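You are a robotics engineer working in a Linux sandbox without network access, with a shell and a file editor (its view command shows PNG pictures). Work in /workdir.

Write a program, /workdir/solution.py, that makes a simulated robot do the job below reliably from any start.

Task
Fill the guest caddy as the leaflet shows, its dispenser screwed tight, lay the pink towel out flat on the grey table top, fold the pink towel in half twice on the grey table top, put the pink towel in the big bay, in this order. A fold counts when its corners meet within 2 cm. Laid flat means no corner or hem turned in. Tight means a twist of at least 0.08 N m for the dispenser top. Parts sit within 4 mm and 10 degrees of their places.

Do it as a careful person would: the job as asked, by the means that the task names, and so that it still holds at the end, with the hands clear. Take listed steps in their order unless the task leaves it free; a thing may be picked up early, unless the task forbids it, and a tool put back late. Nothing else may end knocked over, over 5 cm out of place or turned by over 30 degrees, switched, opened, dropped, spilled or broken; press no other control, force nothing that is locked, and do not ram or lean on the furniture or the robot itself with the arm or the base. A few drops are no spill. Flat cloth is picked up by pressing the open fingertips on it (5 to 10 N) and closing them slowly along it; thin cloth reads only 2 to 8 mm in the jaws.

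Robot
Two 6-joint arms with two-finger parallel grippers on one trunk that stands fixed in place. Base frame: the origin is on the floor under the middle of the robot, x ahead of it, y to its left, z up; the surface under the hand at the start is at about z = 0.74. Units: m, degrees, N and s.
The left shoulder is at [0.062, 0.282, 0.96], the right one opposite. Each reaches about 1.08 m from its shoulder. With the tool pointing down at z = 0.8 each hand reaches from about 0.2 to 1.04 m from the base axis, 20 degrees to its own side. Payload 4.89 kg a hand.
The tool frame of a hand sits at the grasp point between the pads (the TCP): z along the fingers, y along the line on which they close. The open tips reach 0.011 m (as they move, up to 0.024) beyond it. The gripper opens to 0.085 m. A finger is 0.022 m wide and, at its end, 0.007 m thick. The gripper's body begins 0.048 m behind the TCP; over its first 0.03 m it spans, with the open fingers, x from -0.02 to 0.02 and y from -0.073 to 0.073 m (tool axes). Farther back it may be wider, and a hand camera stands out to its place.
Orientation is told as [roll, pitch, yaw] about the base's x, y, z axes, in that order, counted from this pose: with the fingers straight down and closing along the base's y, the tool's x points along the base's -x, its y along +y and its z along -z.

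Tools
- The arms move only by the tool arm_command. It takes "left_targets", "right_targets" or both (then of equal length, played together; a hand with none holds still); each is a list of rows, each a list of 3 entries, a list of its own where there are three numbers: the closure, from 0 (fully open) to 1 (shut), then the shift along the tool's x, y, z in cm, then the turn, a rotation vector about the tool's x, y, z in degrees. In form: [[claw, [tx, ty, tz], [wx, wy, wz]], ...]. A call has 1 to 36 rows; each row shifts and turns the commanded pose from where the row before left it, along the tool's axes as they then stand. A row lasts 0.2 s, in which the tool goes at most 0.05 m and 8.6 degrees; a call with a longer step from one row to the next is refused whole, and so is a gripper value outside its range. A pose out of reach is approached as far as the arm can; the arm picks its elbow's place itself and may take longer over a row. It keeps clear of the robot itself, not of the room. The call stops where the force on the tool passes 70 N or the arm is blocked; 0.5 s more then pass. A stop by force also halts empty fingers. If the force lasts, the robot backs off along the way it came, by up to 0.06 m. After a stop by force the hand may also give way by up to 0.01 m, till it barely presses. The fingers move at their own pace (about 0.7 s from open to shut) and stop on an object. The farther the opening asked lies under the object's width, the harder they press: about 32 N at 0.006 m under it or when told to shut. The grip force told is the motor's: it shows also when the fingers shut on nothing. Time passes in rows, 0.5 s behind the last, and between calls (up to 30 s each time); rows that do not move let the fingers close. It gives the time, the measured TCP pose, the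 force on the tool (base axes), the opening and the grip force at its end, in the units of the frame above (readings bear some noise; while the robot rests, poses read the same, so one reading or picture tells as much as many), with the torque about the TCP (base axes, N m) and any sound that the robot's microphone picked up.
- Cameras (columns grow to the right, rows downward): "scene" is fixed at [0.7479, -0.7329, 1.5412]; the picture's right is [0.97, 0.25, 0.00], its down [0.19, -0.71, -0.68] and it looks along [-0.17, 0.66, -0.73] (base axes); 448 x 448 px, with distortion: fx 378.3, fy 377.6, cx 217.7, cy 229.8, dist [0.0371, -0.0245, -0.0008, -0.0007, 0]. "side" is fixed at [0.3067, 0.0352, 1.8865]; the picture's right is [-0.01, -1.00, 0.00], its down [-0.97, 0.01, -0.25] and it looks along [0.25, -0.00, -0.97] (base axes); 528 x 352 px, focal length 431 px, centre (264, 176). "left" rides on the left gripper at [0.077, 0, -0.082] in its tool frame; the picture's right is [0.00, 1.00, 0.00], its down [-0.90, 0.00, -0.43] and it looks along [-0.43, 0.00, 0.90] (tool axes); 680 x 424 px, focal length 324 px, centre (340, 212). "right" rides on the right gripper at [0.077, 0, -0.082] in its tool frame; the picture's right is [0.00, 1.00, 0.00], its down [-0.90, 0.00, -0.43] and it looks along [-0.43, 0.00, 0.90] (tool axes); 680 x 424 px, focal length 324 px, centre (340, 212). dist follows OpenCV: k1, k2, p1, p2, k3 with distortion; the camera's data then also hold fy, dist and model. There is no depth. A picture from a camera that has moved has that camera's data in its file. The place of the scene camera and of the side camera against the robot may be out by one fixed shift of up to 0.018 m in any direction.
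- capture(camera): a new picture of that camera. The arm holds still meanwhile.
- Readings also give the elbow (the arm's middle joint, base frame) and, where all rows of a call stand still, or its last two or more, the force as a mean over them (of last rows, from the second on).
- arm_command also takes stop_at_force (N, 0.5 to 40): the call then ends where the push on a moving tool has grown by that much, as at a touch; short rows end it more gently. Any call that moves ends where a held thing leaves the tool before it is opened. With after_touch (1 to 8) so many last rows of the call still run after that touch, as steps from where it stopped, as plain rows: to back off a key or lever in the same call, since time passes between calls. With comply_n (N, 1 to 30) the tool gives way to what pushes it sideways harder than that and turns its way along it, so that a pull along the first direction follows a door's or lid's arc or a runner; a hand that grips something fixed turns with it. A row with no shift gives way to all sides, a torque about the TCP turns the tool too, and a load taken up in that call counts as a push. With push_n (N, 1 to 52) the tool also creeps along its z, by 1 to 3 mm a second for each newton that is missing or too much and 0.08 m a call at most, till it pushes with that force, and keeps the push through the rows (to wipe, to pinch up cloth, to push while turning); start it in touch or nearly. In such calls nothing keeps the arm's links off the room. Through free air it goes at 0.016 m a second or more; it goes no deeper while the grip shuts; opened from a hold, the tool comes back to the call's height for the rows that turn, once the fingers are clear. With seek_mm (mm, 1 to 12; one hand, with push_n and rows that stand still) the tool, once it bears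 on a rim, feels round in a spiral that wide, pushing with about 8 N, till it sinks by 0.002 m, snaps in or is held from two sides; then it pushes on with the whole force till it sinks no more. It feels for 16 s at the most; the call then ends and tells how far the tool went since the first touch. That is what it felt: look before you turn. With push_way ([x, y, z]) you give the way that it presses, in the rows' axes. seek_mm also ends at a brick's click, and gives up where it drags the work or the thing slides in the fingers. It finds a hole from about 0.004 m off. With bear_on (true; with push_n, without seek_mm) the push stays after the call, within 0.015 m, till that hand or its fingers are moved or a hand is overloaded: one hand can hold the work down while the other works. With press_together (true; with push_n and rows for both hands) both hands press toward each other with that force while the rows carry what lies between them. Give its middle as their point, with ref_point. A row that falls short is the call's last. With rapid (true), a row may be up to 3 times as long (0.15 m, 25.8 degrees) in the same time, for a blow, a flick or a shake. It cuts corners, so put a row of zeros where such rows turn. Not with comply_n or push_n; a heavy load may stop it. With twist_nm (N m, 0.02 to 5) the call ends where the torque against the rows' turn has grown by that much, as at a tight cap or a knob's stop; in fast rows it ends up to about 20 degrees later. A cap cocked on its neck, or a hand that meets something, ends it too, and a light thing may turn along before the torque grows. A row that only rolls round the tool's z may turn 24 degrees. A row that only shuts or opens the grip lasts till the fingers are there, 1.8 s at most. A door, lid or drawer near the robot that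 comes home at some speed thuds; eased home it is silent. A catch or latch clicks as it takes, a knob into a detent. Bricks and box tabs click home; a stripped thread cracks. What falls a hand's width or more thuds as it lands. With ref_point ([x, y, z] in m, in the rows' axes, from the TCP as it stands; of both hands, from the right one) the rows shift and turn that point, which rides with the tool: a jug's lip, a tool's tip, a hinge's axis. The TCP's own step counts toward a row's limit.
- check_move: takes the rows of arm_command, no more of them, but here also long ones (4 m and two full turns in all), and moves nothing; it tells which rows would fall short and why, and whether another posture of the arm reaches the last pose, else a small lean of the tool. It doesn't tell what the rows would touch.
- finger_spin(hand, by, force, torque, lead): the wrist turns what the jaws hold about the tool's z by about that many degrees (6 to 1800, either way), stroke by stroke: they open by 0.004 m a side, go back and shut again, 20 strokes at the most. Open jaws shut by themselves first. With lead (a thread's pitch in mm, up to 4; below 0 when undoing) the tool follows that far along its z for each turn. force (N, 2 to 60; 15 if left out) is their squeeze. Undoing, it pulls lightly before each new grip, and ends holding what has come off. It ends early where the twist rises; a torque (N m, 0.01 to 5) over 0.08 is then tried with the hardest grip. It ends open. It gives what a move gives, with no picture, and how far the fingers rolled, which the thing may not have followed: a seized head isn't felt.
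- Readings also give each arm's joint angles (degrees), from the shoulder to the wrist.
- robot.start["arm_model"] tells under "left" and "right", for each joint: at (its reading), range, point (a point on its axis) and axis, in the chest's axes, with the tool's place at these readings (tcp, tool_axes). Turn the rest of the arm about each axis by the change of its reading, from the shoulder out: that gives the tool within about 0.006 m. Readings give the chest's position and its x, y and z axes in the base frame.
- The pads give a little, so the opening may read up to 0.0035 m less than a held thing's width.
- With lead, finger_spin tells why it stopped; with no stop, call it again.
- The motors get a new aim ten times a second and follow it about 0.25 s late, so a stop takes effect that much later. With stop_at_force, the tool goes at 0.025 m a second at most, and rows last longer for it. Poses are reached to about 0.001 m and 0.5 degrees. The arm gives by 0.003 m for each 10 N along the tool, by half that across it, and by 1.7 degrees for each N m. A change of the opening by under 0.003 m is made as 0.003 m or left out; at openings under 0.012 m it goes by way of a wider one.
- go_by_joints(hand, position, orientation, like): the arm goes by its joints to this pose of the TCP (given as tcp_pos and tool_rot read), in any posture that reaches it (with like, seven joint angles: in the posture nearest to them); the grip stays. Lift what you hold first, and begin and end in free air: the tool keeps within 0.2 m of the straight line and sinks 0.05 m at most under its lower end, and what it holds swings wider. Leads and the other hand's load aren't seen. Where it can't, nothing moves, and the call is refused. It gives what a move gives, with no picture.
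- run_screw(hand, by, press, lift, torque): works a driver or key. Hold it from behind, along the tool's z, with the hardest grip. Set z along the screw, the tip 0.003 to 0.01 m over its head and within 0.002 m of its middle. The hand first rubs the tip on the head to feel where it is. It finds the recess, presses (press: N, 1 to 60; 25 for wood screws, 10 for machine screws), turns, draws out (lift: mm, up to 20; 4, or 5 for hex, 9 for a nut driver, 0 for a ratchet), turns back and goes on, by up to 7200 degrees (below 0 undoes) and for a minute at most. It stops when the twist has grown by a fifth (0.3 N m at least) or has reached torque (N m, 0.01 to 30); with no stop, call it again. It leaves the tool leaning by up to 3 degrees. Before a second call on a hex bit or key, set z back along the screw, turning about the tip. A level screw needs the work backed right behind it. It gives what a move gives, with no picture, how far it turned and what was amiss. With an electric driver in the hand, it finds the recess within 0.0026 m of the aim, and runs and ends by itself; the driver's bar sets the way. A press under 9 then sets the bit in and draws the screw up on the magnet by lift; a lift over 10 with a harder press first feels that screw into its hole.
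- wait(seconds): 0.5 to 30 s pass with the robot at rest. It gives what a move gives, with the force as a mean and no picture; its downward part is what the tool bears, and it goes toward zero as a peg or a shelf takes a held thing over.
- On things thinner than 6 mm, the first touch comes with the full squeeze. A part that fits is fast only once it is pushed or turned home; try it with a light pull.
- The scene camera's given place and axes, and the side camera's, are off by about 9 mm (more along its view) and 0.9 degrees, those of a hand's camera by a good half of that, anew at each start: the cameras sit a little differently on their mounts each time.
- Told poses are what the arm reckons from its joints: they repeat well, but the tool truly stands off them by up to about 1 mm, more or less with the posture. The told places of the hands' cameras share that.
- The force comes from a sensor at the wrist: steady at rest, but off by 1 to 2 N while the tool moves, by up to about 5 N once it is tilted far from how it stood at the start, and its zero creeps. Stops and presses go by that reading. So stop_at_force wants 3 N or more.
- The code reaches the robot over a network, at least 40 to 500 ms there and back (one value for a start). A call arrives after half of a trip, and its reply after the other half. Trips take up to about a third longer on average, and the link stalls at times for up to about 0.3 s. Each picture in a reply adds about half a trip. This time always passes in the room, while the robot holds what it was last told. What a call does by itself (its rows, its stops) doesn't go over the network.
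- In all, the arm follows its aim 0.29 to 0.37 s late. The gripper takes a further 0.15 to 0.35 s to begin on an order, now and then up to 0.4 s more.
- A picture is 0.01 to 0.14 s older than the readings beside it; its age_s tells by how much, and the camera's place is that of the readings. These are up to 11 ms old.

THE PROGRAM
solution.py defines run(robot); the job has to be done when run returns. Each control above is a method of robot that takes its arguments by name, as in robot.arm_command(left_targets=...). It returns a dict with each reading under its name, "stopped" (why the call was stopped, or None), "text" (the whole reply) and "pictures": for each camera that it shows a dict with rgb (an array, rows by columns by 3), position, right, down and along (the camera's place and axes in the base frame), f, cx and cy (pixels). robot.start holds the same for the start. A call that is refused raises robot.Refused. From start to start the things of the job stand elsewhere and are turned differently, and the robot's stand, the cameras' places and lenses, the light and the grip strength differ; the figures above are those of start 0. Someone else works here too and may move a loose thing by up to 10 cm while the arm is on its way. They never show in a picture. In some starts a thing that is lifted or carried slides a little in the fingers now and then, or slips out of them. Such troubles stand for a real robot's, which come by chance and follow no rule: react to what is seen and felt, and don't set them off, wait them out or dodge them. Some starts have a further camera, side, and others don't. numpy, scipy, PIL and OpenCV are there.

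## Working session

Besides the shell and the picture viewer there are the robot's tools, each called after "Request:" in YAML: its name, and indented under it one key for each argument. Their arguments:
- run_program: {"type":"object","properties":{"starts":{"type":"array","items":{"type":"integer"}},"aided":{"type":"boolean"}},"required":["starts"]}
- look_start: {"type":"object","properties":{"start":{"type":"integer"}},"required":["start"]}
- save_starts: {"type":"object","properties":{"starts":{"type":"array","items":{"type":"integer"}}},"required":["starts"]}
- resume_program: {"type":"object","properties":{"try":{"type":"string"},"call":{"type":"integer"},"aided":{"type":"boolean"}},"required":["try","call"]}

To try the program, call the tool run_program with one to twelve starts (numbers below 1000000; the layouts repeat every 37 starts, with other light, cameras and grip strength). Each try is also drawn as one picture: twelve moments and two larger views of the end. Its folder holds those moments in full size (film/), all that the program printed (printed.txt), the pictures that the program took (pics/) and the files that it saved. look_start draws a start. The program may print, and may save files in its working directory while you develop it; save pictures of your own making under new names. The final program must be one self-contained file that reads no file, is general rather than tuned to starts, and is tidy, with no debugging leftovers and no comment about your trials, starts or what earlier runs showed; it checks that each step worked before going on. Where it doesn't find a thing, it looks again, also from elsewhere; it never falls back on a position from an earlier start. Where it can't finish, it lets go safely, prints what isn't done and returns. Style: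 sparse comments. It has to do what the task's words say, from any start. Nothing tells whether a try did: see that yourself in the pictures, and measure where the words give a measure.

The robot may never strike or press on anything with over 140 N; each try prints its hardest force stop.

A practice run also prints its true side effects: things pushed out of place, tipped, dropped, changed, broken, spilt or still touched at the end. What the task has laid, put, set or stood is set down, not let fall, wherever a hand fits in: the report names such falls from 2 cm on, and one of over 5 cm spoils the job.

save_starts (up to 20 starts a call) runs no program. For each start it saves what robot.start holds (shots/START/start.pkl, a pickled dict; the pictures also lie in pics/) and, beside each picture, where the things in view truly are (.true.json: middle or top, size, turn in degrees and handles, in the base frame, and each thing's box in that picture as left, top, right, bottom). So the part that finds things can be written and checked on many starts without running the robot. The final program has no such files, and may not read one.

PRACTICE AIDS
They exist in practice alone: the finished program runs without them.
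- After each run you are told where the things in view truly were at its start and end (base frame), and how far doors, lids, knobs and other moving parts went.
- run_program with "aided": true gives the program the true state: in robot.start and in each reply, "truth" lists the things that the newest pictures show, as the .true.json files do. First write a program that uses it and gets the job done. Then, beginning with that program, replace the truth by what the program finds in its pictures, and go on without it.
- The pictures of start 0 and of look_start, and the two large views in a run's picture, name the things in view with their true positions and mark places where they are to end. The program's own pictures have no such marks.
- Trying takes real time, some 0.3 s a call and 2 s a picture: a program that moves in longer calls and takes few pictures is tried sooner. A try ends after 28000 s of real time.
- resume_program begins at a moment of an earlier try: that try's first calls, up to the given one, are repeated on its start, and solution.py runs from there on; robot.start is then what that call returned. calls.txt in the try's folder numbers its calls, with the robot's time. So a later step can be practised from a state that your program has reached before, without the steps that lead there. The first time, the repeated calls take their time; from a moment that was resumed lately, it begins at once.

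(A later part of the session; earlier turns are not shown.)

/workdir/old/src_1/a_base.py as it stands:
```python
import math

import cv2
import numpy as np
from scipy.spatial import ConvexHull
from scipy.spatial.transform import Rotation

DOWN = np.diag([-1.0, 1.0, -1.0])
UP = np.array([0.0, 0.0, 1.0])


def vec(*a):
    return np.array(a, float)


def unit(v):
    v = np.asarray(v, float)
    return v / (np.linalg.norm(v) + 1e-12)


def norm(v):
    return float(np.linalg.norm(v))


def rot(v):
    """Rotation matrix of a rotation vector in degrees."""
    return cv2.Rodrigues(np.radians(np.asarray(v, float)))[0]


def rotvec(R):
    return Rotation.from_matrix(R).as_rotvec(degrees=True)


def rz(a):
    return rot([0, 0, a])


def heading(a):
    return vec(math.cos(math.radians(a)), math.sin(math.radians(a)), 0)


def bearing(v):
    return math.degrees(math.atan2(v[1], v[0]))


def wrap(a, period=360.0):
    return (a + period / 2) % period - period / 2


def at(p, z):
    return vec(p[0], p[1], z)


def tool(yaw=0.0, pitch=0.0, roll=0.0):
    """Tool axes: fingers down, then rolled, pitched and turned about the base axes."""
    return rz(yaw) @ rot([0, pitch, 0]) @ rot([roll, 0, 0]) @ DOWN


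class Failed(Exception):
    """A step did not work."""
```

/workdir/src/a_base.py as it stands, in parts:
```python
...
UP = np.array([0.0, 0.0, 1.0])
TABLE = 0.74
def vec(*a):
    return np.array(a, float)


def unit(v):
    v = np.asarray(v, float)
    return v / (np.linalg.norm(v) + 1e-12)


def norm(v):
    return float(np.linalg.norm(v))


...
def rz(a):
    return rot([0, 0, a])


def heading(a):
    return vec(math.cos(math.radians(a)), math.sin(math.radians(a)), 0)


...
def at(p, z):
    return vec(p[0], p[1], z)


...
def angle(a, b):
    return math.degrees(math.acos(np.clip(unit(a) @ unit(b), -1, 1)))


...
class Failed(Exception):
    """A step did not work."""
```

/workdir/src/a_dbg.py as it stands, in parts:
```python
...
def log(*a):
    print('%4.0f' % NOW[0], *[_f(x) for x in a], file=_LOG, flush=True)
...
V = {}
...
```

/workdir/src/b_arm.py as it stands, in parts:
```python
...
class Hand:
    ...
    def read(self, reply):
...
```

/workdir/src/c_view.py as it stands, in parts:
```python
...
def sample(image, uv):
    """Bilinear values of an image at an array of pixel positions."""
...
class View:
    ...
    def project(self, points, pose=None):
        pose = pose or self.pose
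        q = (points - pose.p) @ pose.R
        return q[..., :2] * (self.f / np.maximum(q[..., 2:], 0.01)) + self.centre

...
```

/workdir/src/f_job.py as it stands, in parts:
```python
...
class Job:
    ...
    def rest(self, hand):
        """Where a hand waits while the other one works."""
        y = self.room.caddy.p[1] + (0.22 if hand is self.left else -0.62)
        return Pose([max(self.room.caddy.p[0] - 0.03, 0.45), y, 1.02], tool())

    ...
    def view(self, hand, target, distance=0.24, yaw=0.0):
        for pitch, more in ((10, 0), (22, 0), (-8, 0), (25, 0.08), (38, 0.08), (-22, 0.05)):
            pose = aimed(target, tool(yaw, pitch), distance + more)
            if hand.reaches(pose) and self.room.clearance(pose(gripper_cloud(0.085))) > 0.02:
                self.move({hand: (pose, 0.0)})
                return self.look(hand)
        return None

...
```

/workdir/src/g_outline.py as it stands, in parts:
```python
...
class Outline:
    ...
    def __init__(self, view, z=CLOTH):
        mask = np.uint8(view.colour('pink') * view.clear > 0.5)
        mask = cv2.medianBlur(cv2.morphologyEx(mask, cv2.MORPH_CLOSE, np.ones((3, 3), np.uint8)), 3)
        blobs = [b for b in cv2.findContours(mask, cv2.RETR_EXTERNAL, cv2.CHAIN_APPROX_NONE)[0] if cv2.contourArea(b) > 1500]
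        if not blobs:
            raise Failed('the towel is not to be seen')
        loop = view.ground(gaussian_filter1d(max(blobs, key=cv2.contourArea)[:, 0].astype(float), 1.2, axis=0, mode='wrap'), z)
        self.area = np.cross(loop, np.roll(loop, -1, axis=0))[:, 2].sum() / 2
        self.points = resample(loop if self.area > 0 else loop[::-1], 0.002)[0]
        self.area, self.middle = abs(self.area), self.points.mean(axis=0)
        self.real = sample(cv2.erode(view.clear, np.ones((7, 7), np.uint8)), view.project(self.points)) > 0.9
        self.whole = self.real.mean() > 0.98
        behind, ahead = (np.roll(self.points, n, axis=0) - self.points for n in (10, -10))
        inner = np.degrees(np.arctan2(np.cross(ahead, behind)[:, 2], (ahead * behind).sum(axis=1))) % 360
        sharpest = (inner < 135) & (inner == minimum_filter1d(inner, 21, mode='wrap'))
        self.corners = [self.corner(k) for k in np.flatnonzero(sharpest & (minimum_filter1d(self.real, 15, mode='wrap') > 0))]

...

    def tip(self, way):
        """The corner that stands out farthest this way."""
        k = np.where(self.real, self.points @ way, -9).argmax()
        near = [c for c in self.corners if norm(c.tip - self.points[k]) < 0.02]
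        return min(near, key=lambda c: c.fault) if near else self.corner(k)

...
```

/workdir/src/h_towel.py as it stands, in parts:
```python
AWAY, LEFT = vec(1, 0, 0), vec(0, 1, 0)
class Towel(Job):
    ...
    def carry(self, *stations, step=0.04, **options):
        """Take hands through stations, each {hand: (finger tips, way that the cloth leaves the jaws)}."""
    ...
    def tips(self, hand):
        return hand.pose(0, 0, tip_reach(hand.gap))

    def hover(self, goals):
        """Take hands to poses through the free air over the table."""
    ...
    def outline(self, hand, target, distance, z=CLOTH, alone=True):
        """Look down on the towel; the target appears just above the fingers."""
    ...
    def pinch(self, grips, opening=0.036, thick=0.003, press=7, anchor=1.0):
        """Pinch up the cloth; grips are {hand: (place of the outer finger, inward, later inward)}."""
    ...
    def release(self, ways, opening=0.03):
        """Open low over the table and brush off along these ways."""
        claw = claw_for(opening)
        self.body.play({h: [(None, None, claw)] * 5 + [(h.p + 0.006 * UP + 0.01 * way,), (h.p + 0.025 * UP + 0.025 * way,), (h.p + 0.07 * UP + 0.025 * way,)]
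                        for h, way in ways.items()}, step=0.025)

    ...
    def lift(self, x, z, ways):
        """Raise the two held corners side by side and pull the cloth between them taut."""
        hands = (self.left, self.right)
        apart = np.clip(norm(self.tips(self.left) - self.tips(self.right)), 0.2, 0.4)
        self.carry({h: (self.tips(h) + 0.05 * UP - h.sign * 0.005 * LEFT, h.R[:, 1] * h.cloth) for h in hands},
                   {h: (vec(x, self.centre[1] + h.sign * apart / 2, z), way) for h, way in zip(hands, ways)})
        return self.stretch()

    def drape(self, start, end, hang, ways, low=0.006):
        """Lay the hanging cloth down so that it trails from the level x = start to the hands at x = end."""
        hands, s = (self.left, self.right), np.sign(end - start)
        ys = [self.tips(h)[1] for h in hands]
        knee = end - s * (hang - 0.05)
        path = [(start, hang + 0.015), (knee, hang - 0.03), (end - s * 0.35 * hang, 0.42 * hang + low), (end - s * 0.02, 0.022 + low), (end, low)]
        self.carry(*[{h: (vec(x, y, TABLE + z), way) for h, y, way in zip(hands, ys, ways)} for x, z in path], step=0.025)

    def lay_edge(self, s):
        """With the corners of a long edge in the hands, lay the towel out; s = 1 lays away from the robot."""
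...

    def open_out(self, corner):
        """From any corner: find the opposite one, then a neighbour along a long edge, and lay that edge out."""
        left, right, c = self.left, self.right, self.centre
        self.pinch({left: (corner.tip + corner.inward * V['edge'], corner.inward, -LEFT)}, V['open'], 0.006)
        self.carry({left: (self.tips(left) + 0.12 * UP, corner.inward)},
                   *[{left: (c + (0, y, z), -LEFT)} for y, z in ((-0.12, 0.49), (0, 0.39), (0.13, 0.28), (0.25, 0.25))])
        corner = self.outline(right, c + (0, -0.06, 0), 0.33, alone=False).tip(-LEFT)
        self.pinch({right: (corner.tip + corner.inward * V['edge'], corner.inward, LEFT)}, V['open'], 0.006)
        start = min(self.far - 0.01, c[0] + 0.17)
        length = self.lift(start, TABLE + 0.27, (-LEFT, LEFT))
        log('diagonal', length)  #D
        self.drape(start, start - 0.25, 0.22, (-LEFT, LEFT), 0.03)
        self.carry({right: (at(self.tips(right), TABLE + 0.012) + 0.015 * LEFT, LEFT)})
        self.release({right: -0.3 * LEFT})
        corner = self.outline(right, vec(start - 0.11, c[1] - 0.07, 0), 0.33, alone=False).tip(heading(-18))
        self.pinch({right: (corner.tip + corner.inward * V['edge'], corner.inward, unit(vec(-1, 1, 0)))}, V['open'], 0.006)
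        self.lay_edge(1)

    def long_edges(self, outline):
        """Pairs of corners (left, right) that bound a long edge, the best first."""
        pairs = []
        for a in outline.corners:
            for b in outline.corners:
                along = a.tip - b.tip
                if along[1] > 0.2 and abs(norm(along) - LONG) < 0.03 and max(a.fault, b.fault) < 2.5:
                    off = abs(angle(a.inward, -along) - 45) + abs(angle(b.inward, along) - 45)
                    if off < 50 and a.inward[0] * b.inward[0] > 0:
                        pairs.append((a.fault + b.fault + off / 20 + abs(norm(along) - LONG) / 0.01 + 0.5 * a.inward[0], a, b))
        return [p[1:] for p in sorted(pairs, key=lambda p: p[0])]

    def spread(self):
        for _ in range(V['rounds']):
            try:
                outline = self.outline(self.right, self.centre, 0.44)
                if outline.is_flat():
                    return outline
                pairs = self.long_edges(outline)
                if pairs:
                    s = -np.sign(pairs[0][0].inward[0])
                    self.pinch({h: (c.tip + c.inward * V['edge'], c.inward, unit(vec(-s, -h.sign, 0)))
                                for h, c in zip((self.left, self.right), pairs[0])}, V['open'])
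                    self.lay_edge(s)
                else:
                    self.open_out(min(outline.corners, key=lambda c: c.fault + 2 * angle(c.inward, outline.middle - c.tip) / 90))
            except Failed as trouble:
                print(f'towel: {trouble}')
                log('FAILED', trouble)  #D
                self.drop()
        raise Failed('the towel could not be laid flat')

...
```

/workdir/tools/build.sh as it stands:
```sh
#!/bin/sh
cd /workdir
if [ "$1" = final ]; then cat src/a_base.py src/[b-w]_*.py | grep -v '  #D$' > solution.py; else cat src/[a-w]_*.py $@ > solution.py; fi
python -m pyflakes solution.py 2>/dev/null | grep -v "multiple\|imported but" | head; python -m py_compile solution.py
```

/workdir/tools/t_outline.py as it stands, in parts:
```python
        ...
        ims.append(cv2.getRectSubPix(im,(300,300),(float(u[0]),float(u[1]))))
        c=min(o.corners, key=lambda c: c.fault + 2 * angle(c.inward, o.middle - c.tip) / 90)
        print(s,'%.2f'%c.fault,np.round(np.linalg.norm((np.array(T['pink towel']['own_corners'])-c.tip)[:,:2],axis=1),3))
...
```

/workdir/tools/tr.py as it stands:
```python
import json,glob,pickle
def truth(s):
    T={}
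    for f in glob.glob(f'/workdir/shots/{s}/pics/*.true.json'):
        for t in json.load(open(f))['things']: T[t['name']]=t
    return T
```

View /workdir/v/m.png

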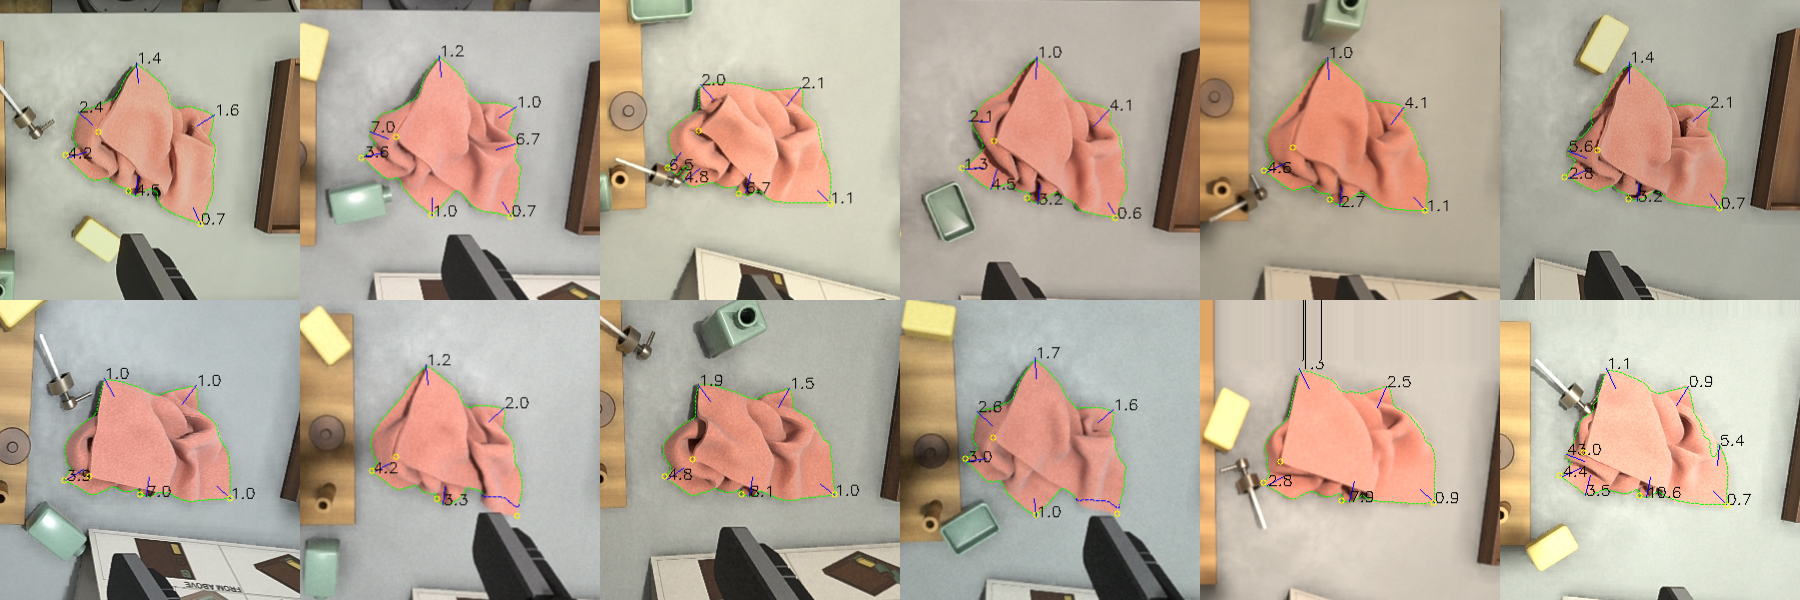

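```bash
cd /workdir; sed -i 's/for _f in sorted(_g.glob(.\/workdir\/src\/\[a-w\]_\*.py.)): exec(compile(open(_f).read(),_f,.exec.))/for _file in sorted(_g.glob("\/workdir\/src\/[a-w]_*.py")): exec(compile(open(_file).read(),_file,"exec"))/' tools/dev.py
python - <<'E'
p='src/g_outline.py'; s=open(p).read()
s=s.replace("""        self.area, self.middle = abs(self.area), self.points.mean(axis=0)
""","""        self.area, self.middle, self.view = abs(self.area), self.points.mean(axis=0), view
""")
s=s.replace("""    def tip(self, way):""","""    def freest(self):
        \"\"\"The corner that lies most smoothly and stands out most from the heap.\"\"\"
        def doubt(c):
            wedge = np.array([c.tip + rz(a) @ c.inward * r for a in range(-30, 31, 10) for r in np.arange(0.015, 0.061, 0.005)])
            return (c.fault + sample(self.view.light, self.view.project(wedge)).std() / 0.05
                    + angle(c.inward, self.middle - c.tip) / 45 - norm(self.middle - c.tip) / 0.03)
        return min(self.corners or [self.tip(vec(0, 1, 0))], key=doubt)

    def tip(self, way):""")
open(p,'w').write(s)
p='src/h_towel.py'; s=open(p).read()
a=s.index("    def open_out"); b=s.index("    def long_edges")
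s=s[:a]+'''    def take_corner(self, hand, corner, later):
        self.pinch({hand: (corner.tip + corner.inward * V['edge'], corner.inward, later)}, V['open'], 0.006)

    def let_corner_go(self, hand):
        way = -hand.sign * LEFT
        self.carry({hand: (at(self.tips(hand), TABLE + 0.012) + 0.015 * way, way)})
        self.release({hand: -0.3 * way})

    def open_out(self, corner):
        """From any corner: get hold of a diagonal, then of a long edge, and lay that out."""
        hand, c = self.left, self.centre
        start = min(self.far - 0.01, c[0] + 0.17)
        self.take_corner(hand, corner, -LEFT)
        for _ in range(3):
            other, way = self.other(hand), -hand.sign * LEFT
            self.hover({other: (self.rest(other), 0.0)})
            self.carry({hand: (self.tips(hand) + 0.12 * UP, hand.R[:, 1] * hand.cloth)},
                       *[{hand: (c + way * d + z * UP, way)} for d, z in ((0.12, 0.49), (0, 0.39), (-0.13, 0.28), (-0.25, 0.25))])
            self.take_corner(other, self.outline(other, c + 0.06 * way, 0.33, alone=False).tip(way), -way)
            length = self.lift(start, TABLE + 0.27, (-LEFT, LEFT))
            log('diagonal', length)  #D
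            self.drape(start, start - 0.25, 0.22, (-LEFT, LEFT), 0.03)
            if length > 0.385:
                break
            self.let_corner_go(hand)
            hand = other
        else:
            raise Failed('no diagonal was found')
        self.let_corner_go(self.right)
        corner = self.outline(self.right, vec(start - 0.11, c[1] - 0.07, 0), 0.33, alone=False).tip(heading(-18))
        self.take_corner(self.right, corner, unit(vec(-1, 1, 0)))
        self.lay_edge(1)

'''+s[b:]
s=s.replace("self.open_out(min(outline.corners, key=lambda c: c.fault + 2 * angle(c.inward, outline.middle - c.tip) / 90))","self.open_out(outline.freest())")
open(p,'w').write(s)
p='tools/t_outline.py'; s=open(p).read()
s=s.replace("c=min(o.corners, key=lambda c: c.fault + 2 * angle(c.inward, o.middle - c.tip) / 90)","c=o.freest()")
open(p,'w').write(s)
E
python tools/t_outline.py; python tools/mock.py
```

```text
0 0.73 [0.25  0.135 0.    0.239]
1 0.70 [0.262 0.129 0.004 0.242]
2 1.06 [0.26  0.145 0.001 0.246]
4 0.64 [0.259 0.149 0.003 0.249]
12 1.12 [0.268 0.158 0.004 0.247]
13 0.71 [0.258 0.153 0.002 0.244]
15 1.00 [0.262 0.143 0.001 0.237]
17 1.15 [0.181 0.208 0.284 0.137]
25 0.99 [0.268 0.148 0.004 0.243]
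27 1.67 [0.183 0.244 0.279 0.129]
28 0.88 [0.26  0.141 0.002 0.247]
34 0.74 [0.262 0.137 0.001 0.244]
start 9
  time 174.79999999999998 calls 56 0
start 15
  time 174.59999999999997 calls 56 0
start 3
  time 177.99999999999997 calls 56 0
start 16
  time 181.2 calls 56 0
start 0
  time 176.99999999999997 calls 56 0
start 34
  time 178.0 calls 56 0
```

```bash
cd /workdir; tools/build.sh src/x_towel.py
```

```text
(no output)
```

Request:
run_program:
  starts: [16,53,90,17,54,91,26,63,100,27,64,101]
  aided: true

```text
start 16: the program ran to its end; ended at 234 s after 130 calls; force stops 0; side effects: none; picture: runs/010_start16/film.png
truly, at the start (base frame, m): square dispenser bottle middle [0.677, -0.445, 0.785], turned -70.0 degrees; round guest jar middle [0.439, -0.494, 0.779], turned 90.0 degrees; wooden jar lid middle [0.48, -0.404, 0.763], turned -134.0 degrees; oblong soap holder middle [0.372, -0.62, 0.751], turned -75.0 degrees; yellow guest soap middle [0.342, -0.426, 0.764], turned -107.0 degrees; dispenser top middle [0.569, -0.371, 0.774], turned 16.0 degrees; pink towel middle [0.477, -0.157, 0.76], its own corners [[0.499, -0.278, 0.744], [0.577, -0.151, 0.759], [0.609, -0.058, 0.744], [0.458, -0.243, 0.797]], 31% lying open; grey table top top [0.645, -0.1, 0.74], turned -90.0 degrees; big bay top [0.445, 0.136, 0.746], turned -90.0 degrees; caddy leaflet middle [0.743, -0.09, 0.873], turned -88.0 degrees; guest caddy middle [0.445, 0.18, 0.755], turned -90.0 degrees; guest set board middle [0.434, -0.449, 0.782], turned -90.0 degrees
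truly, at the end (base frame, m): square dispenser bottle middle [0.677, -0.445, 0.785], turned -70.0 degrees; round guest jar middle [0.426, -0.498, 0.779], turned 81.0 degrees; wooden jar lid middle [0.52, -0.477, 0.763], turned -139.0 degrees; oblong soap holder middle [0.372, -0.62, 0.751], turned -75.0 degrees; yellow guest soap middle [0.34, -0.419, 0.764], turned -116.0 degrees; dispenser top middle [0.574, -0.392, 0.774], turned 23.0 degrees; pink towel middle [0.433, -0.226, 0.75], its own corners [[0.621, -0.289, 0.743], [0.458, -0.365, 0.755], [0.471, -0.163, 0.743], [0.489, -0.087, 0.743]], 53% lying open; grey table top top [0.645, -0.1, 0.74], turned -90.0 degrees; big bay top [0.445, 0.136, 0.746], turned -90.0 degrees; guest set board middle [0.431, -0.445, 0.782], turned -101.0 degrees; caddy leaflet middle [0.743, -0.09, 0.873], turned -88.0 degrees; blue t-shirt middle [0.633, -0.706, 0.772], its own corners (two of the hem, then the upper outer ends) [[0.554, -0.71, 0.741], [0.626, -0.702, 0.741], [0.682, -0.804, 0.741], [0.578, -0.629, 0.741]], the middle of its top edge [0.717, -0.729, 0.745], 21% lying open
towel: a pinch missed the towel
towel: the towel was lost or caught (None)
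towel: a pinch missed the towel
towel: the towel was lost or caught (None)

start 53: the program ran to its end; ended at 278 s after 101 calls; force stops 0; side effects: none; picture: runs/010_start53/film.png
truly, at the start (base frame, m): square dispenser bottle middle [0.677, -0.445, 0.785], turned -70.0 degrees; round guest jar middle [0.439, -0.494, 0.779], turned 90.0 degrees; wooden jar lid middle [0.48, -0.404, 0.763], turned -134.0 degrees; oblong soap holder middle [0.372, -0.62, 0.751], turned -75.0 degrees; yellow guest soap middle [0.342, -0.426, 0.764], turned -107.0 degrees; dispenser top middle [0.569, -0.371, 0.774], turned 16.0 degrees; pink towel middle [0.477, -0.157, 0.76], its own corners [[0.499, -0.278, 0.744], [0.577, -0.151, 0.759], [0.609, -0.058, 0.744], [0.458, -0.243, 0.797]], 31% lying open; grey table top top [0.645, -0.1, 0.74], turned -90.0 degrees; big bay top [0.445, 0.136, 0.746], turned -90.0 degrees; caddy leaflet middle [0.743, -0.09, 0.873], turned -88.0 degrees; guest caddy middle [0.445, 0.18, 0.755], turned -90.0 degrees; guest set board middle [0.434, -0.449, 0.782], turned -90.0 degrees
truly, at the end (base frame, m): square dispenser bottle middle [0.677, -0.445, 0.785], turned -70.0 degrees; round guest jar middle [0.439, -0.532, 0.779], turned 90.0 degrees; wooden jar lid middle [0.429, -0.452, 0.763], turned -133.0 degrees; oblong soap holder middle [0.372, -0.62, 0.751], turned -75.0 degrees; yellow guest soap middle [0.342, -0.464, 0.764], turned -108.0 degrees; dispenser top middle [0.567, -0.41, 0.774], turned 42.0 degrees; pink towel middle [0.443, -0.12, 0.756], its own corners [[0.422, -0.132, 0.761], [0.497, -0.132, 0.777], [0.521, -0.075, 0.743], [0.333, -0.269, 0.743]], 31% lying open; grey table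 top top [0.645, -0.1, 0.74], turned -90.0 degrees; big bay top [0.445, 0.136, 0.746], turned -90.0 degrees; caddy leaflet middle [0.743, -0.09, 0.873], turned -88.0 degrees; guest caddy middle [0.445, 0.18, 0.755], turned -90.0 degrees; guest set board middle [0.434, -0.488, 0.782], turned -90.0 degrees
towel: a pinch missed the towel
towel: the arm stopped on its way (stopped in row 2 (left hand): the arm was blocked (hand on the other arm); the commanded pose is now the measured one)
towel: the towel was lost or caught (None)
towel: the towel was lost or caught (None)

start 90: the program ran to its end; ended at 212 s after 90 calls; force stops 1, the hardest at 84 N; side effects: none; picture: runs/010_start90/film.png
truly, at the start (base frame, m): square dispenser bottle middle [0.677, -0.445, 0.785], turned -70.0 degrees; round guest jar middle [0.439, -0.494, 0.779], turned 90.0 degrees; wooden jar lid middle [0.48, -0.404, 0.763], turned -134.0 degrees; oblong soap holder middle [0.372, -0.62, 0.751], turned -75.0 degrees; yellow guest soap middle [0.342, -0.426, 0.764], turned -107.0 degrees; dispenser top middle [0.569, -0.371, 0.774], turned 16.0 degrees; pink towel middle [0.477, -0.157, 0.76], its own corners [[0.499, -0.278, 0.744], [0.577, -0.151, 0.759], [0.609, -0.058, 0.744], [0.458, -0.243, 0.797]], 31% lying open; grey table top top [0.645, -0.1, 0.74], turned -90.0 degrees; big bay top [0.445, 0.136, 0.746], turned -90.0 degrees; guest set board middle [0.434, -0.449, 0.782], turned -90.0 degrees; guest caddy middle [0.445, 0.18, 0.755], turned -90.0 degrees; blue t-shirt middle [0.633, -0.706, 0.772], its own corners (two of the hem, then the upper outer ends) [[0.554, -0.71, 0.741], [0.626, -0.702, 0.741], [0.682, -0.804, 0.741], [0.578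, -0.629, 0.741]], the middle of its top edge [0.717, -0.729, 0.745], 21% lying open
truly, at the end (base frame, m): square dispenser bottle middle [0.677, -0.445, 0.785], turned -70.0 degrees; round guest jar middle [0.439, -0.532, 0.779], turned 90.0 degrees; wooden jar lid middle [0.48, -0.442, 0.763], turned -134.0 degrees; oblong soap holder middle [0.372, -0.62, 0.751], turned -75.0 degrees; yellow guest soap middle [0.342, -0.464, 0.764], turned -107.0 degrees; dispenser top middle [0.566, -0.41, 0.774], turned 46.0 degrees; pink towel middle [0.441, -0.143, 0.757], its own corners [[0.586, -0.171, 0.747], [0.491, 0.009, 0.761], [0.467, -0.168, 0.743], [0.502, -0.099, 0.742]], 32% lying open; grey table top top [0.645, -0.1, 0.74], turned -90.0 degrees; big bay top [0.445, 0.136, 0.746], turned -90.0 degrees; caddy leaflet middle [0.743, -0.09, 0.873], turned -88.0 degrees; guest set board middle [0.434, -0.487, 0.782], turned -90.0 degrees; guest caddy middle [0.445, 0.18, 0.755], turned -90.0 degrees; blue t-shirt middle [0.633, -0.706, 0.772], its own corners (two of the hem, then the upper outer ends) [[0.554, -0.71, 0.741], [0.626, -0.702, 0.741], [0.682, -0.804, 0.741], [0.578, -0.629, 0.741]], the middle of its top edge [0.717, -0.729, 0.745], 21% lying open
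towel: a pinch missed the towel
towel: the arm stopped on its way (stopped in row 6 (right hand): the force on the tool passed its limit at 84 N (the readings are from after the stop) (hand on the other arm); the commanded pose is now the measured one)
towel: a pinch missed the towel
towel: the towel was lost or caught (None)

start 17: the program ran to its end; ended at 96 s after 54 calls; force stops 0; side effects: none; picture: runs/010_start17/film.png
truly, at the start (base frame, m): square dispenser bottle middle [0.724, -0.418, 0.765], turned -95.0 degrees; round guest jar middle [0.5, -0.495, 0.779], turned 90.0 degrees; wooden jar lid middle [0.505, -0.405, 0.763], turned 90.0 degrees; oblong soap holder middle [0.47, -0.654, 0.751], turned 77.0 degrees; yellow guest soap middle [0.37, -0.403, 0.764], turned -51.0 degrees; dispenser top middle [0.696, -0.515, 0.754], turned -3.0 degrees; pink towel middle [0.528, -0.225, 0.759], its own corners [[0.567, -0.34, 0.745], [0.612, -0.237, 0.751], [0.643, -0.104, 0.743], [0.534, -0.307, 0.8]], 30% lying open; grey table top top [0.695, -0.1, 0.74], turned -90.0 degrees; big bay top [0.495, 0.136, 0.746], turned -90.0 degrees; guest caddy middle [0.495, 0.18, 0.755], turned -90.0 degrees; guest set board middle [0.495, -0.45, 0.782], turned -90.0 degrees; blue t-shirt middle [0.683, -0.706, 0.772], its own corners (two of the hem, then the upper outer ends) [[0.604, -0.71, 0.741], [0.676, -0.702, 0.741], [0.732, -0.804, 0.741], [0.628, -0.629, 0.741]], the middle of its top edge [0.767, -0.729, 0.745], 21% lying open
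truly, at the end (base frame, m): square dispenser bottle middle [0.724, -0.418, 0.765], turned -95.0 degrees; round guest jar middle [0.5, -0.533, 0.779], turned 90.0 degrees; wooden jar lid middle [0.505, -0.443, 0.763], turned 90.0 degrees; oblong soap holder middle [0.47, -0.654, 0.751], turned 77.0 degrees; yellow guest soap middle [0.37, -0.441, 0.764], turned -52.0 degrees; dispenser top middle [0.69, -0.526, 0.752], turned -25.0 degrees; pink towel middle [0.556, 0.052, 0.772], its own corners [[0.484, -0.009, 0.764], [0.525, -0.074, 0.748], [0.596, -0.043, 0.743], [0.538, 0.047, 0.816]], 25% lying open; grey table top top [0.695, -0.1, 0.74], turned -90.0 degrees; big bay top [0.495, 0.136, 0.746], turned -90.0 degrees; guest caddy middle [0.495, 0.18, 0.755], turned -90.0 degrees; caddy leaflet middle [0.882, -0.068, 0.873], turned -95.0 degrees; guest set board middle [0.495, -0.488, 0.782], turned -90.0 degrees
towel: a pinch missed the towel
towel: the arm stopped on its way (stopped in row 2 (left hand): the arm was blocked (hand on the other arm); the commanded pose is now the measured one)
towel: the arm stopped on its way (stopped in row 2 (left hand): the arm was blocked (arm near the other arm); the commanded pose is now the measured one)
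towel: the arm stopped on its way (stopped in row 2 (left hand): the arm was blocked (arm near the other arm); the commanded pose is now the measured one)

start 54: the program ran to its end; ended at 141 s after 64 calls; force stops 0; side effects: none; picture: runs/010_start54/film.png
truly, at the start (base frame, m): square dispenser bottle middle [0.724, -0.418, 0.765], turned -95.0 degrees; round guest jar middle [0.5, -0.495, 0.779], turned 90.0 degrees; wooden jar lid middle [0.505, -0.405, 0.763], turned 90.0 degrees; oblong soap holder middle [0.47, -0.654, 0.751], turned 77.0 degrees; yellow guest soap middle [0.37, -0.403, 0.764], turned -51.0 degrees; dispenser top middle [0.696, -0.515, 0.754], turned -3.0 degrees; pink towel middle [0.528, -0.225, 0.759], its own corners [[0.567, -0.34, 0.745], [0.612, -0.237, 0.751], [0.643, -0.104, 0.743], [0.534, -0.307, 0.8]], 30% lying open; grey table top top [0.695, -0.1, 0.74], turned -90.0 degrees; big bay top [0.495, 0.136, 0.746], turned -90.0 degrees; caddy leaflet middle [0.882, -0.068, 0.873], turned -95.0 degrees; guest caddy middle [0.495, 0.18, 0.755], turned -90.0 degrees; guest set board middle [0.495, -0.45, 0.782], turned -90.0 degrees
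truly, at the end (base frame, m): square dispenser bottle middle [0.724, -0.418, 0.765], turned -95.0 degrees; round guest jar middle [0.499, -0.533, 0.779], turned 90.0 degrees; wooden jar lid middle [0.504, -0.443, 0.763], turned 90.0 degrees; oblong soap holder middle [0.47, -0.654, 0.751], turned 77.0 degrees; yellow guest soap middle [0.37, -0.44, 0.764], turned -52.0 degrees; dispenser top middle [0.689, -0.527, 0.751], turned -24.0 degrees; pink towel middle [0.572, -0.336, 0.756], its own corners [[0.449, -0.282, 0.743], [0.576, -0.328, 0.796], [0.681, -0.323, 0.743], [0.519, -0.2, 0.751]], 33% lying open; grey table top top [0.695, -0.1, 0.74], turned -90.0 degrees; big bay top [0.495, 0.136, 0.746], turned -90.0 degrees; guest set board middle [0.494, -0.488, 0.782], turned -90.0 degrees; caddy leaflet middle [0.882, -0.068, 0.873], turned -95.0 degrees; blue t-shirt middle [0.683, -0.706, 0.772], its own corners (two of the hem, then the upper outer ends) [[0.604, -0.71, 0.741], [0.676, -0.702, 0.741], [0.732, -0.804, 0.741], [0.628, -0.629, 0.741]], the middle of its top edge [0.767, -0.729, 0.745], 21% lying open
towel: a pinch missed the towel
towel: a pinch missed the towel
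towel: the arm stopped on its way (stopped in row 2 (left hand): the arm was blocked (arm near the other arm); the commanded pose is now the measured one)
towel: the arm stopped on its way (stopped in row 2 (left hand): the arm was blocked (arm near the other arm); the commanded pose is now the measured one)

start 91: the program ran to its end; ended at 124 s after 58 calls; force stops 0; side effects: none; picture: runs/010_start91/film.png
truly, at the start (base frame, m): square dispenser bottle middle [0.724, -0.418, 0.765], turned -95.0 degrees; round guest jar middle [0.5, -0.495, 0.779], turned 90.0 degrees; wooden jar lid middle [0.505, -0.405, 0.763], turned 90.0 degrees; oblong soap holder middle [0.47, -0.654, 0.751], turned 77.0 degrees; yellow guest soap middle [0.37, -0.403, 0.764], turned -51.0 degrees; dispenser top middle [0.696, -0.515, 0.754], turned -3.0 degrees; pink towel middle [0.528, -0.225, 0.759], its own corners [[0.567, -0.34, 0.745], [0.612, -0.237, 0.751], [0.643, -0.104, 0.743], [0.534, -0.307, 0.8]], 30% lying open; grey table top top [0.695, -0.1, 0.74], turned -90.0 degrees; big bay top [0.495, 0.136, 0.746], turned -90.0 degrees; guest caddy middle [0.495, 0.18, 0.755], turned -90.0 degrees; caddy leaflet middle [0.882, -0.068, 0.873], turned -95.0 degrees; guest set board middle [0.495, -0.45, 0.782], turned -90.0 degrees
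truly, at the end (base frame, m): square dispenser bottle middle [0.724, -0.418, 0.765], turned -95.0 degrees; round guest jar middle [0.502, -0.532, 0.779], turned 91.0 degrees; wooden jar lid middle [0.506, -0.443, 0.763], turned 91.0 degrees; oblong soap holder middle [0.47, -0.654, 0.751], turned 77.0 degrees; yellow guest soap middle [0.371, -0.442, 0.764], turned -51.0 degrees; dispenser top middle [0.691, -0.524, 0.751], turned -25.0 degrees; pink towel middle [0.53, -0.225, 0.758], its own corners [[0.566, -0.341, 0.746], [0.613, -0.235, 0.75], [0.643, -0.104, 0.743], [0.534, -0.31, 0.795]], 30% lying open; grey table top top [0.695, -0.1, 0.74], turned -90.0 degrees; big bay top [0.495, 0.136, 0.746], turned -90.0 degrees; guest set board middle [0.496, -0.488, 0.782], turned -89.0 degrees; guest caddy middle [0.495, 0.18, 0.755], turned -90.0 degrees; caddy leaflet middle [0.882, -0.068, 0.873], turned -95.0 degrees; blue t-shirt middle [0.683, -0.706, 0.772], its own corners (two of the hem, then the upper outer ends) [[0.604, -0.71, 0.741], [0.676, -0.702, 0.741], [0.732, -0.804, 0.741], [0.628, -0.629, 0.741]], the middle of its top edge [0.767, -0.729, 0.745], 21% lying open
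towel: the towel was lost or caught (stopped in row 3 (left hand): the held thing left the tool; the commanded pose is now the measured one)
towel: the towel was lost or caught (None)
towel: a pinch missed the towel
towel: the towel was lost or caught (None)

start 26: the program ran to its end; ended at 135 s after 60 calls; force stops 0; side effects: none; picture: runs/010_start26/film.png
truly, at the start (base frame, m): square dispenser bottle middle [0.329, -0.481, 0.794], turned 95.0 degrees; round guest jar middle [0.45, -0.495, 0.779], turned 90.0 degrees; wooden jar lid middle [0.464, -0.409, 0.763], turned -39.0 degrees; oblong soap holder middle [0.407, -0.654, 0.751], turned 2.0 degrees; yellow guest soap middle [0.583, -0.377, 0.764], turned -152.0 degrees; dispenser top middle [0.597, -0.57, 0.756], turned -4.0 degrees; pink towel middle [0.416, -0.178, 0.761], its own corners [[0.434, -0.3, 0.746], [0.493, -0.201, 0.75], [0.553, -0.082, 0.743], [0.395, -0.265, 0.799]], 30% lying open; grey table top top [0.645, -0.1, 0.74], turned -90.0 degrees; big bay top [0.445, 0.136, 0.746], turned -90.0 degrees; caddy leaflet middle [0.764, -0.096, 0.873], turned -85.0 degrees; guest caddy middle [0.445, 0.18, 0.755], turned -90.0 degrees; guest set board middle [0.445, -0.45, 0.782], turned -90.0 degrees
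truly, at the end (base frame, m): square dispenser bottle middle [0.329, -0.519, 0.794], turned 94.0 degrees; round guest jar middle [0.45, -0.533, 0.779], turned 90.0 degrees; wooden jar lid middle [0.464, -0.447, 0.763], turned -39.0 degrees; oblong soap holder middle [0.407, -0.654, 0.751], turned 2.0 degrees; yellow guest soap middle [0.583, -0.415, 0.764], turned -152.0 degrees; dispenser top middle [0.597, -0.57, 0.756], turned -4.0 degrees; pink towel middle [0.416, -0.178, 0.761], its own corners [[0.434, -0.3, 0.746], [0.493, -0.201, 0.75], [0.553, -0.082, 0.743], [0.395, -0.265, 0.799]], 30% lying open; grey table top top [0.645, -0.1, 0.74], turned -90.0 degrees; big bay top [0.445, 0.136, 0.746], turned -90.0 degrees; guest set board middle [0.445, -0.489, 0.782], turned -90.0 degrees; guest caddy middle [0.445, 0.18, 0.755], turned -90.0 degrees; caddy leaflet middle [0.764, -0.096, 0.873], turned -85.0 degrees; blue t-shirt middle [0.633, -0.706, 0.772], its own corners (two of the hem, then the upper outer ends) [[0.554, -0.71, 0.741], [0.626, -0.702, 0.741], [0.682, -0.804, 0.741], [0.578, -0.629, 0.741]], the middle of its top edge [0.717, -0.729, 0.745], 21% lying open
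towel: the towel was lost or caught (None)
towel: the towel was lost or caught (None)
towel: the towel was lost or caught (None)
towel: the towel was lost or caught (None)

start 63: the program ran to its end; ended at 132 s after 60 calls; force stops 0; side effects: none; picture: runs/010_start63/film.png
truly, at the start (base frame, m): square dispenser bottle middle [0.329, -0.481, 0.794], turned 95.0 degrees; round guest jar middle [0.45, -0.495, 0.779], turned 90.0 degrees; wooden jar lid middle [0.464, -0.409, 0.763], turned -39.0 degrees; oblong soap holder middle [0.407, -0.654, 0.751], turned 2.0 degrees; yellow guest soap middle [0.583, -0.377, 0.764], turned -152.0 degrees; dispenser top middle [0.597, -0.57, 0.756], turned -4.0 degrees; pink towel middle [0.416, -0.178, 0.761], its own corners [[0.434, -0.3, 0.746], [0.493, -0.201, 0.75], [0.553, -0.082, 0.743], [0.395, -0.265, 0.799]], 30% lying open; grey table top top [0.645, -0.1, 0.74], turned -90.0 degrees; big bay top [0.445, 0.136, 0.746], turned -90.0 degrees; guest caddy middle [0.445, 0.18, 0.755], turned -90.0 degrees; caddy leaflet middle [0.764, -0.096, 0.873], turned -85.0 degrees
truly, at the end (base frame, m): square dispenser bottle middle [0.328, -0.517, 0.794], turned 94.0 degrees; round guest jar middle [0.449, -0.533, 0.779], turned 89.0 degrees; wooden jar lid middle [0.464, -0.447, 0.763], turned -40.0 degrees; oblong soap holder middle [0.407, -0.654, 0.751], turned 2.0 degrees; yellow guest soap middle [0.583, -0.416, 0.764], turned -153.0 degrees; dispenser top middle [0.597, -0.57, 0.756], turned -4.0 degrees; pink towel middle [0.416, -0.178, 0.761], its own corners [[0.434, -0.3, 0.746], [0.493, -0.201, 0.75], [0.553, -0.082, 0.743], [0.395, -0.265, 0.799]], 30% lying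 open; grey table top top [0.645, -0.1, 0.74], turned -90.0 degrees; big bay top [0.445, 0.136, 0.746], turned -90.0 degrees; guest set board middle [0.444, -0.488, 0.782], turned -91.0 degrees; guest caddy middle [0.445, 0.18, 0.755], turned -90.0 degrees; caddy leaflet middle [0.764, -0.096, 0.873], turned -85.0 degrees; blue t-shirt middle [0.633, -0.706, 0.772], its own corners (two of the hem, then the upper outer ends) [[0.554, -0.71, 0.741], [0.626, -0.702, 0.741], [0.682, -0.804, 0.741], [0.578, -0.629, 0.741]], the middle of its top edge [0.717, -0.729, 0.745], 21% lying open
towel: the towel was lost or caught (None)
towel: the towel was lost or caught (None)
towel: the towel was lost or caught (None)
towel: the towel was lost or caught (None)

start 100: the program ran to its end; ended at 124 s after 60 calls; force stops 0; side effects: none; picture: runs/010_start100/film.png
truly, at the start (base frame, m): square dispenser bottle middle [0.329, -0.481, 0.794], turned 95.0 degrees; round guest jar middle [0.45, -0.495, 0.779], turned 90.0 degrees; wooden jar lid middle [0.464, -0.409, 0.763], turned -39.0 degrees; oblong soap holder middle [0.407, -0.654, 0.751], turned 2.0 degrees; yellow guest soap middle [0.583, -0.377, 0.764], turned -152.0 degrees; dispenser top middle [0.597, -0.57, 0.756], turned -4.0 degrees; pink towel middle [0.416, -0.178, 0.761], its own corners [[0.434, -0.3, 0.746], [0.493, -0.201, 0.75], [0.553, -0.082, 0.743], [0.395, -0.265, 0.799]], 30% lying open; grey table top top [0.645, -0.1, 0.74], turned -90.0 degrees; big bay top [0.445, 0.136, 0.746], turned -90.0 degrees; caddy leaflet middle [0.764, -0.096, 0.873], turned -85.0 degrees; guest set board middle [0.445, -0.45, 0.782], turned -90.0 degrees; guest caddy middle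 [0.445, 0.18, 0.755], turned -90.0 degrees
truly, at the end (base frame, m): square dispenser bottle middle [0.329, -0.489, 0.794], turned 94.0 degrees; round guest jar middle [0.45, -0.504, 0.779], turned 90.0 degrees; wooden jar lid middle [0.464, -0.418, 0.763], turned -39.0 degrees; oblong soap holder middle [0.407, -0.654, 0.751], turned 2.0 degrees; yellow guest soap middle [0.583, -0.386, 0.764], turned -152.0 degrees; dispenser top middle [0.597, -0.57, 0.756], turned -4.0 degrees; pink towel middle [0.416, -0.178, 0.761], its own corners [[0.434, -0.3, 0.746], [0.493, -0.201, 0.75], [0.553, -0.082, 0.743], [0.395, -0.265, 0.799]], 30% lying open; grey table top top [0.645, -0.1, 0.74], turned -90.0 degrees; big bay top [0.445, 0.136, 0.746], turned -90.0 degrees; guest set board middle [0.445, -0.459, 0.782], turned -90.0 degrees; guest caddy middle [0.445, 0.18, 0.755], turned -90.0 degrees; caddy leaflet middle [0.764, -0.096, 0.873], turned -85.0 degrees; blue t-shirt middle [0.633, -0.706, 0.772], its own corners (two of the hem, then the upper outer ends) [[0.554, -0.71, 0.741], [0.626, -0.702, 0.741], [0.682, -0.804, 0.741], [0.578, -0.629, 0.741]], the middle of its top edge [0.717, -0.729, 0.745], 21% lying open
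towel: the towel was lost or caught (None)
towel: the towel was lost or caught (None)
towel: the towel was lost or caught (None)
towel: the towel was lost or caught (None)

start 27: the program ran to its end; ended at 122 s after 60 calls; force stops 0; side effects: none; picture: runs/010_start27/film.png
truly, at the start (base frame, m): square dispenser bottle middle [0.615, -0.616, 0.768], turned -84.0 degrees; round guest jar middle [0.527, -0.498, 0.779], turned 93.0 degrees; wooden jar lid middle [0.528, -0.408, 0.763], turned 93.0 degrees; oblong soap holder middle [0.649, -0.349, 0.758], turned 30.0 degrees; yellow guest soap middle [0.344, -0.408, 0.761], turned -9.0 degrees; dispenser top middle [0.692, -0.511, 0.762], turned -54.0 degrees; pink towel middle [0.513, -0.234, 0.759], its own corners [[0.543, -0.357, 0.746], [0.634, -0.242, 0.743], [0.63, -0.112, 0.746], [0.504, -0.318, 0.795]], 33% lying open; grey table top top [0.695, -0.1, 0.74], turned -90.0 degrees; big bay top [0.495, 0.136, 0.746], turned -90.0 degrees; caddy leaflet middle [0.864, -0.122, 0.873], turned -96.0 degrees; guest caddy middle [0.495, 0.18, 0.755], turned -90.0 degrees; guest set board middle [0.52, -0.453, 0.782], turned -87.0 degrees
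truly, at the end (base frame, m): square dispenser bottle middle [0.615, -0.616, 0.768], turned -84.0 degrees; round guest jar middle [0.523, -0.52, 0.779], turned 90.0 degrees; wooden jar lid middle [0.528, -0.43, 0.763], turned 90.0 degrees; oblong soap holder middle [0.651, -0.375, 0.758], turned 29.0 degrees; yellow guest soap middle [0.343, -0.419, 0.761], turned -13.0 degrees; dispenser top middle [0.692, -0.511, 0.762], turned -54.0 degrees; pink towel middle [0.511, -0.238, 0.757], its own corners [[0.546, -0.382, 0.746], [0.637, -0.244, 0.743], [0.624, -0.11, 0.746], [0.497, -0.322, 0.789]], 36% lying open; grey table top top [0.695, -0.1, 0.74], turned -90.0 degrees; big bay top [0.495, 0.136, 0.746], turned -90.0 degrees; guest set board middle [0.518, -0.475, 0.782], turned -90.0 degrees; guest caddy middle [0.495, 0.18, 0.755], turned -90.0 degrees; caddy leaflet middle [0.864, -0.122, 0.873], turned -96.0 degrees; blue t-shirt middle [0.683, -0.707, 0.771], its own corners (two of the hem, then the upper outer ends) [[0.604, -0.711, 0.741], [0.676, -0.702, 0.741], [0.732, -0.804, 0.741], [0.628, -0.637, 0.741]], the middle of its top edge [0.767, -0.728, 0.745], 20% lying open
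towel: the towel was lost or caught (stopped in row 3 (left hand): the held thing left the tool; the commanded pose is now the measured one)
towel: the towel was lost or caught (None)
towel: the towel was lost or caught (None)
towel: the towel was lost or caught (None)

start 64: the program ran to its end; ended at 266 s after 90 calls; force stops 0; side effects: none; picture: runs/010_start64/film.png
truly, at the start (base frame, m): square dispenser bottle middle [0.615, -0.616, 0.768], turned -84.0 degrees; round guest jar middle [0.527, -0.498, 0.779], turned 93.0 degrees; wooden jar lid middle [0.528, -0.408, 0.763], turned 93.0 degrees; oblong soap holder middle [0.649, -0.349, 0.758], turned 30.0 degrees; yellow guest soap middle [0.344, -0.408, 0.761], turned -9.0 degrees; dispenser top middle [0.692, -0.511, 0.762], turned -54.0 degrees; pink towel middle [0.513, -0.234, 0.759], its own corners [[0.543, -0.357, 0.746], [0.634, -0.242, 0.743], [0.63, -0.112, 0.746], [0.504, -0.318, 0.795]], 33% lying open; grey table top top [0.695, -0.1, 0.74], turned -90.0 degrees; big bay top [0.495, 0.136, 0.746], turned -90.0 degrees; guest set board middle [0.52, -0.453, 0.782], turned -87.0 degrees; caddy leaflet middle [0.864, -0.122, 0.873], turned -96.0 degrees; guest caddy middle [0.495, 0.18, 0.755], turned -90.0 degrees
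truly, at the end (base frame, m): square dispenser bottle middle [0.615, -0.618, 0.768], turned -85.0 degrees; round guest jar middle [0.523, -0.532, 0.779], turned 90.0 degrees; wooden jar lid middle [0.439, -0.465, 0.763], turned 80.0 degrees; oblong soap holder middle [0.65, -0.356, 0.756], turned 50.0 degrees; yellow guest soap middle [0.341, -0.431, 0.761], turned -15.0 degrees; dispenser top middle [0.692, -0.511, 0.762], turned -54.0 degrees; pink towel middle [0.519, -0.172, 0.744], its own corners [[0.658, 0.027, 0.743], [0.394, 0.037, 0.745], [0.379, -0.376, 0.743], [0.647, -0.371, 0.776]], 99% lying open; grey table top top [0.695, -0.1, 0.74], turned -90.0 degrees; big bay top [0.495, 0.136, 0.746], turned -90.0 degrees; guest set board middle [0.518, -0.487, 0.782], turned -90.0 degrees; guest caddy middle [0.495, 0.18, 0.755], turned -90.0 degrees; caddy leaflet middle [0.864, -0.122, 0.873], turned -96.0 degrees; blue t-shirt middle [0.683, -0.707, 0.771], its own corners (two of the hem, then the upper outer ends) [[0.603, -0.712, 0.741], [0.676, -0.702, 0.741], [0.732, -0.804, 0.741], [0.627, -0.639, 0.741]], the middle of its top edge [0.767, -0.728, 0.745], 20% lying open

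start 101: the program ran to its end; ended at 246 s after 85 calls; force stops 0; side effects: none; picture: runs/010_start101/film.png
truly, at the start (base frame, m): square dispenser bottle middle [0.615, -0.616, 0.768], turned -84.0 degrees; round guest jar middle [0.527, -0.498, 0.779], turned 93.0 degrees; wooden jar lid middle [0.528, -0.408, 0.763], turned 93.0 degrees; oblong soap holder middle [0.649, -0.349, 0.758], turned 30.0 degrees; yellow guest soap middle [0.344, -0.408, 0.761], turned -9.0 degrees; dispenser top middle [0.692, -0.511, 0.762], turned -54.0 degrees; pink towel middle [0.513, -0.234, 0.759], its own corners [[0.543, -0.357, 0.746], [0.634, -0.242, 0.743], [0.63, -0.112, 0.746], [0.504, -0.318, 0.795]], 33% lying open; grey table top top [0.695, -0.1, 0.74], turned -90.0 degrees; big bay top [0.495, 0.136, 0.746], turned -90.0 degrees; guest caddy middle [0.495, 0.18, 0.755], turned -90.0 degrees; guest set board middle [0.52, -0.453, 0.782], turned -87.0 degrees; caddy leaflet middle [0.864, -0.122, 0.873], turned -96.0 degrees
truly, at the end (base frame, m): square dispenser bottle middle [0.615, -0.618, 0.768], turned -85.0 degrees; round guest jar middle [0.522, -0.532, 0.779], turned 90.0 degrees; wooden jar lid middle [0.536, -0.444, 0.763], turned 92.0 degrees; oblong soap holder middle [0.665, -0.393, 0.759], turned 39.0 degrees; yellow guest soap middle [0.341, -0.432, 0.761], turned -14.0 degrees; dispenser top middle [0.692, -0.511, 0.762], turned -54.0 degrees; pink towel middle [0.552, -0.207, 0.753], its own corners [[0.632, -0.301, 0.743], [0.554, -0.204, 0.755], [0.394, -0.202, 0.743], [0.476, -0.186, 0.743]], 41% lying open; grey table top top [0.695, -0.1, 0.74], turned -90.0 degrees; big bay top [0.495, 0.136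, 0.746], turned -90.0 degrees; guest set board middle [0.517, -0.488, 0.782], turned -90.0 degrees; caddy leaflet middle [0.864, -0.122, 0.873], turned -96.0 degrees; guest caddy middle [0.495, 0.18, 0.755], turned -90.0 degrees
towel: a pinch missed the towel
towel: the towel was lost or caught (stopped in row 12 (left hand): the held thing left the tool; the commanded pose is now the measured one)
towel: a pinch missed the towel
```

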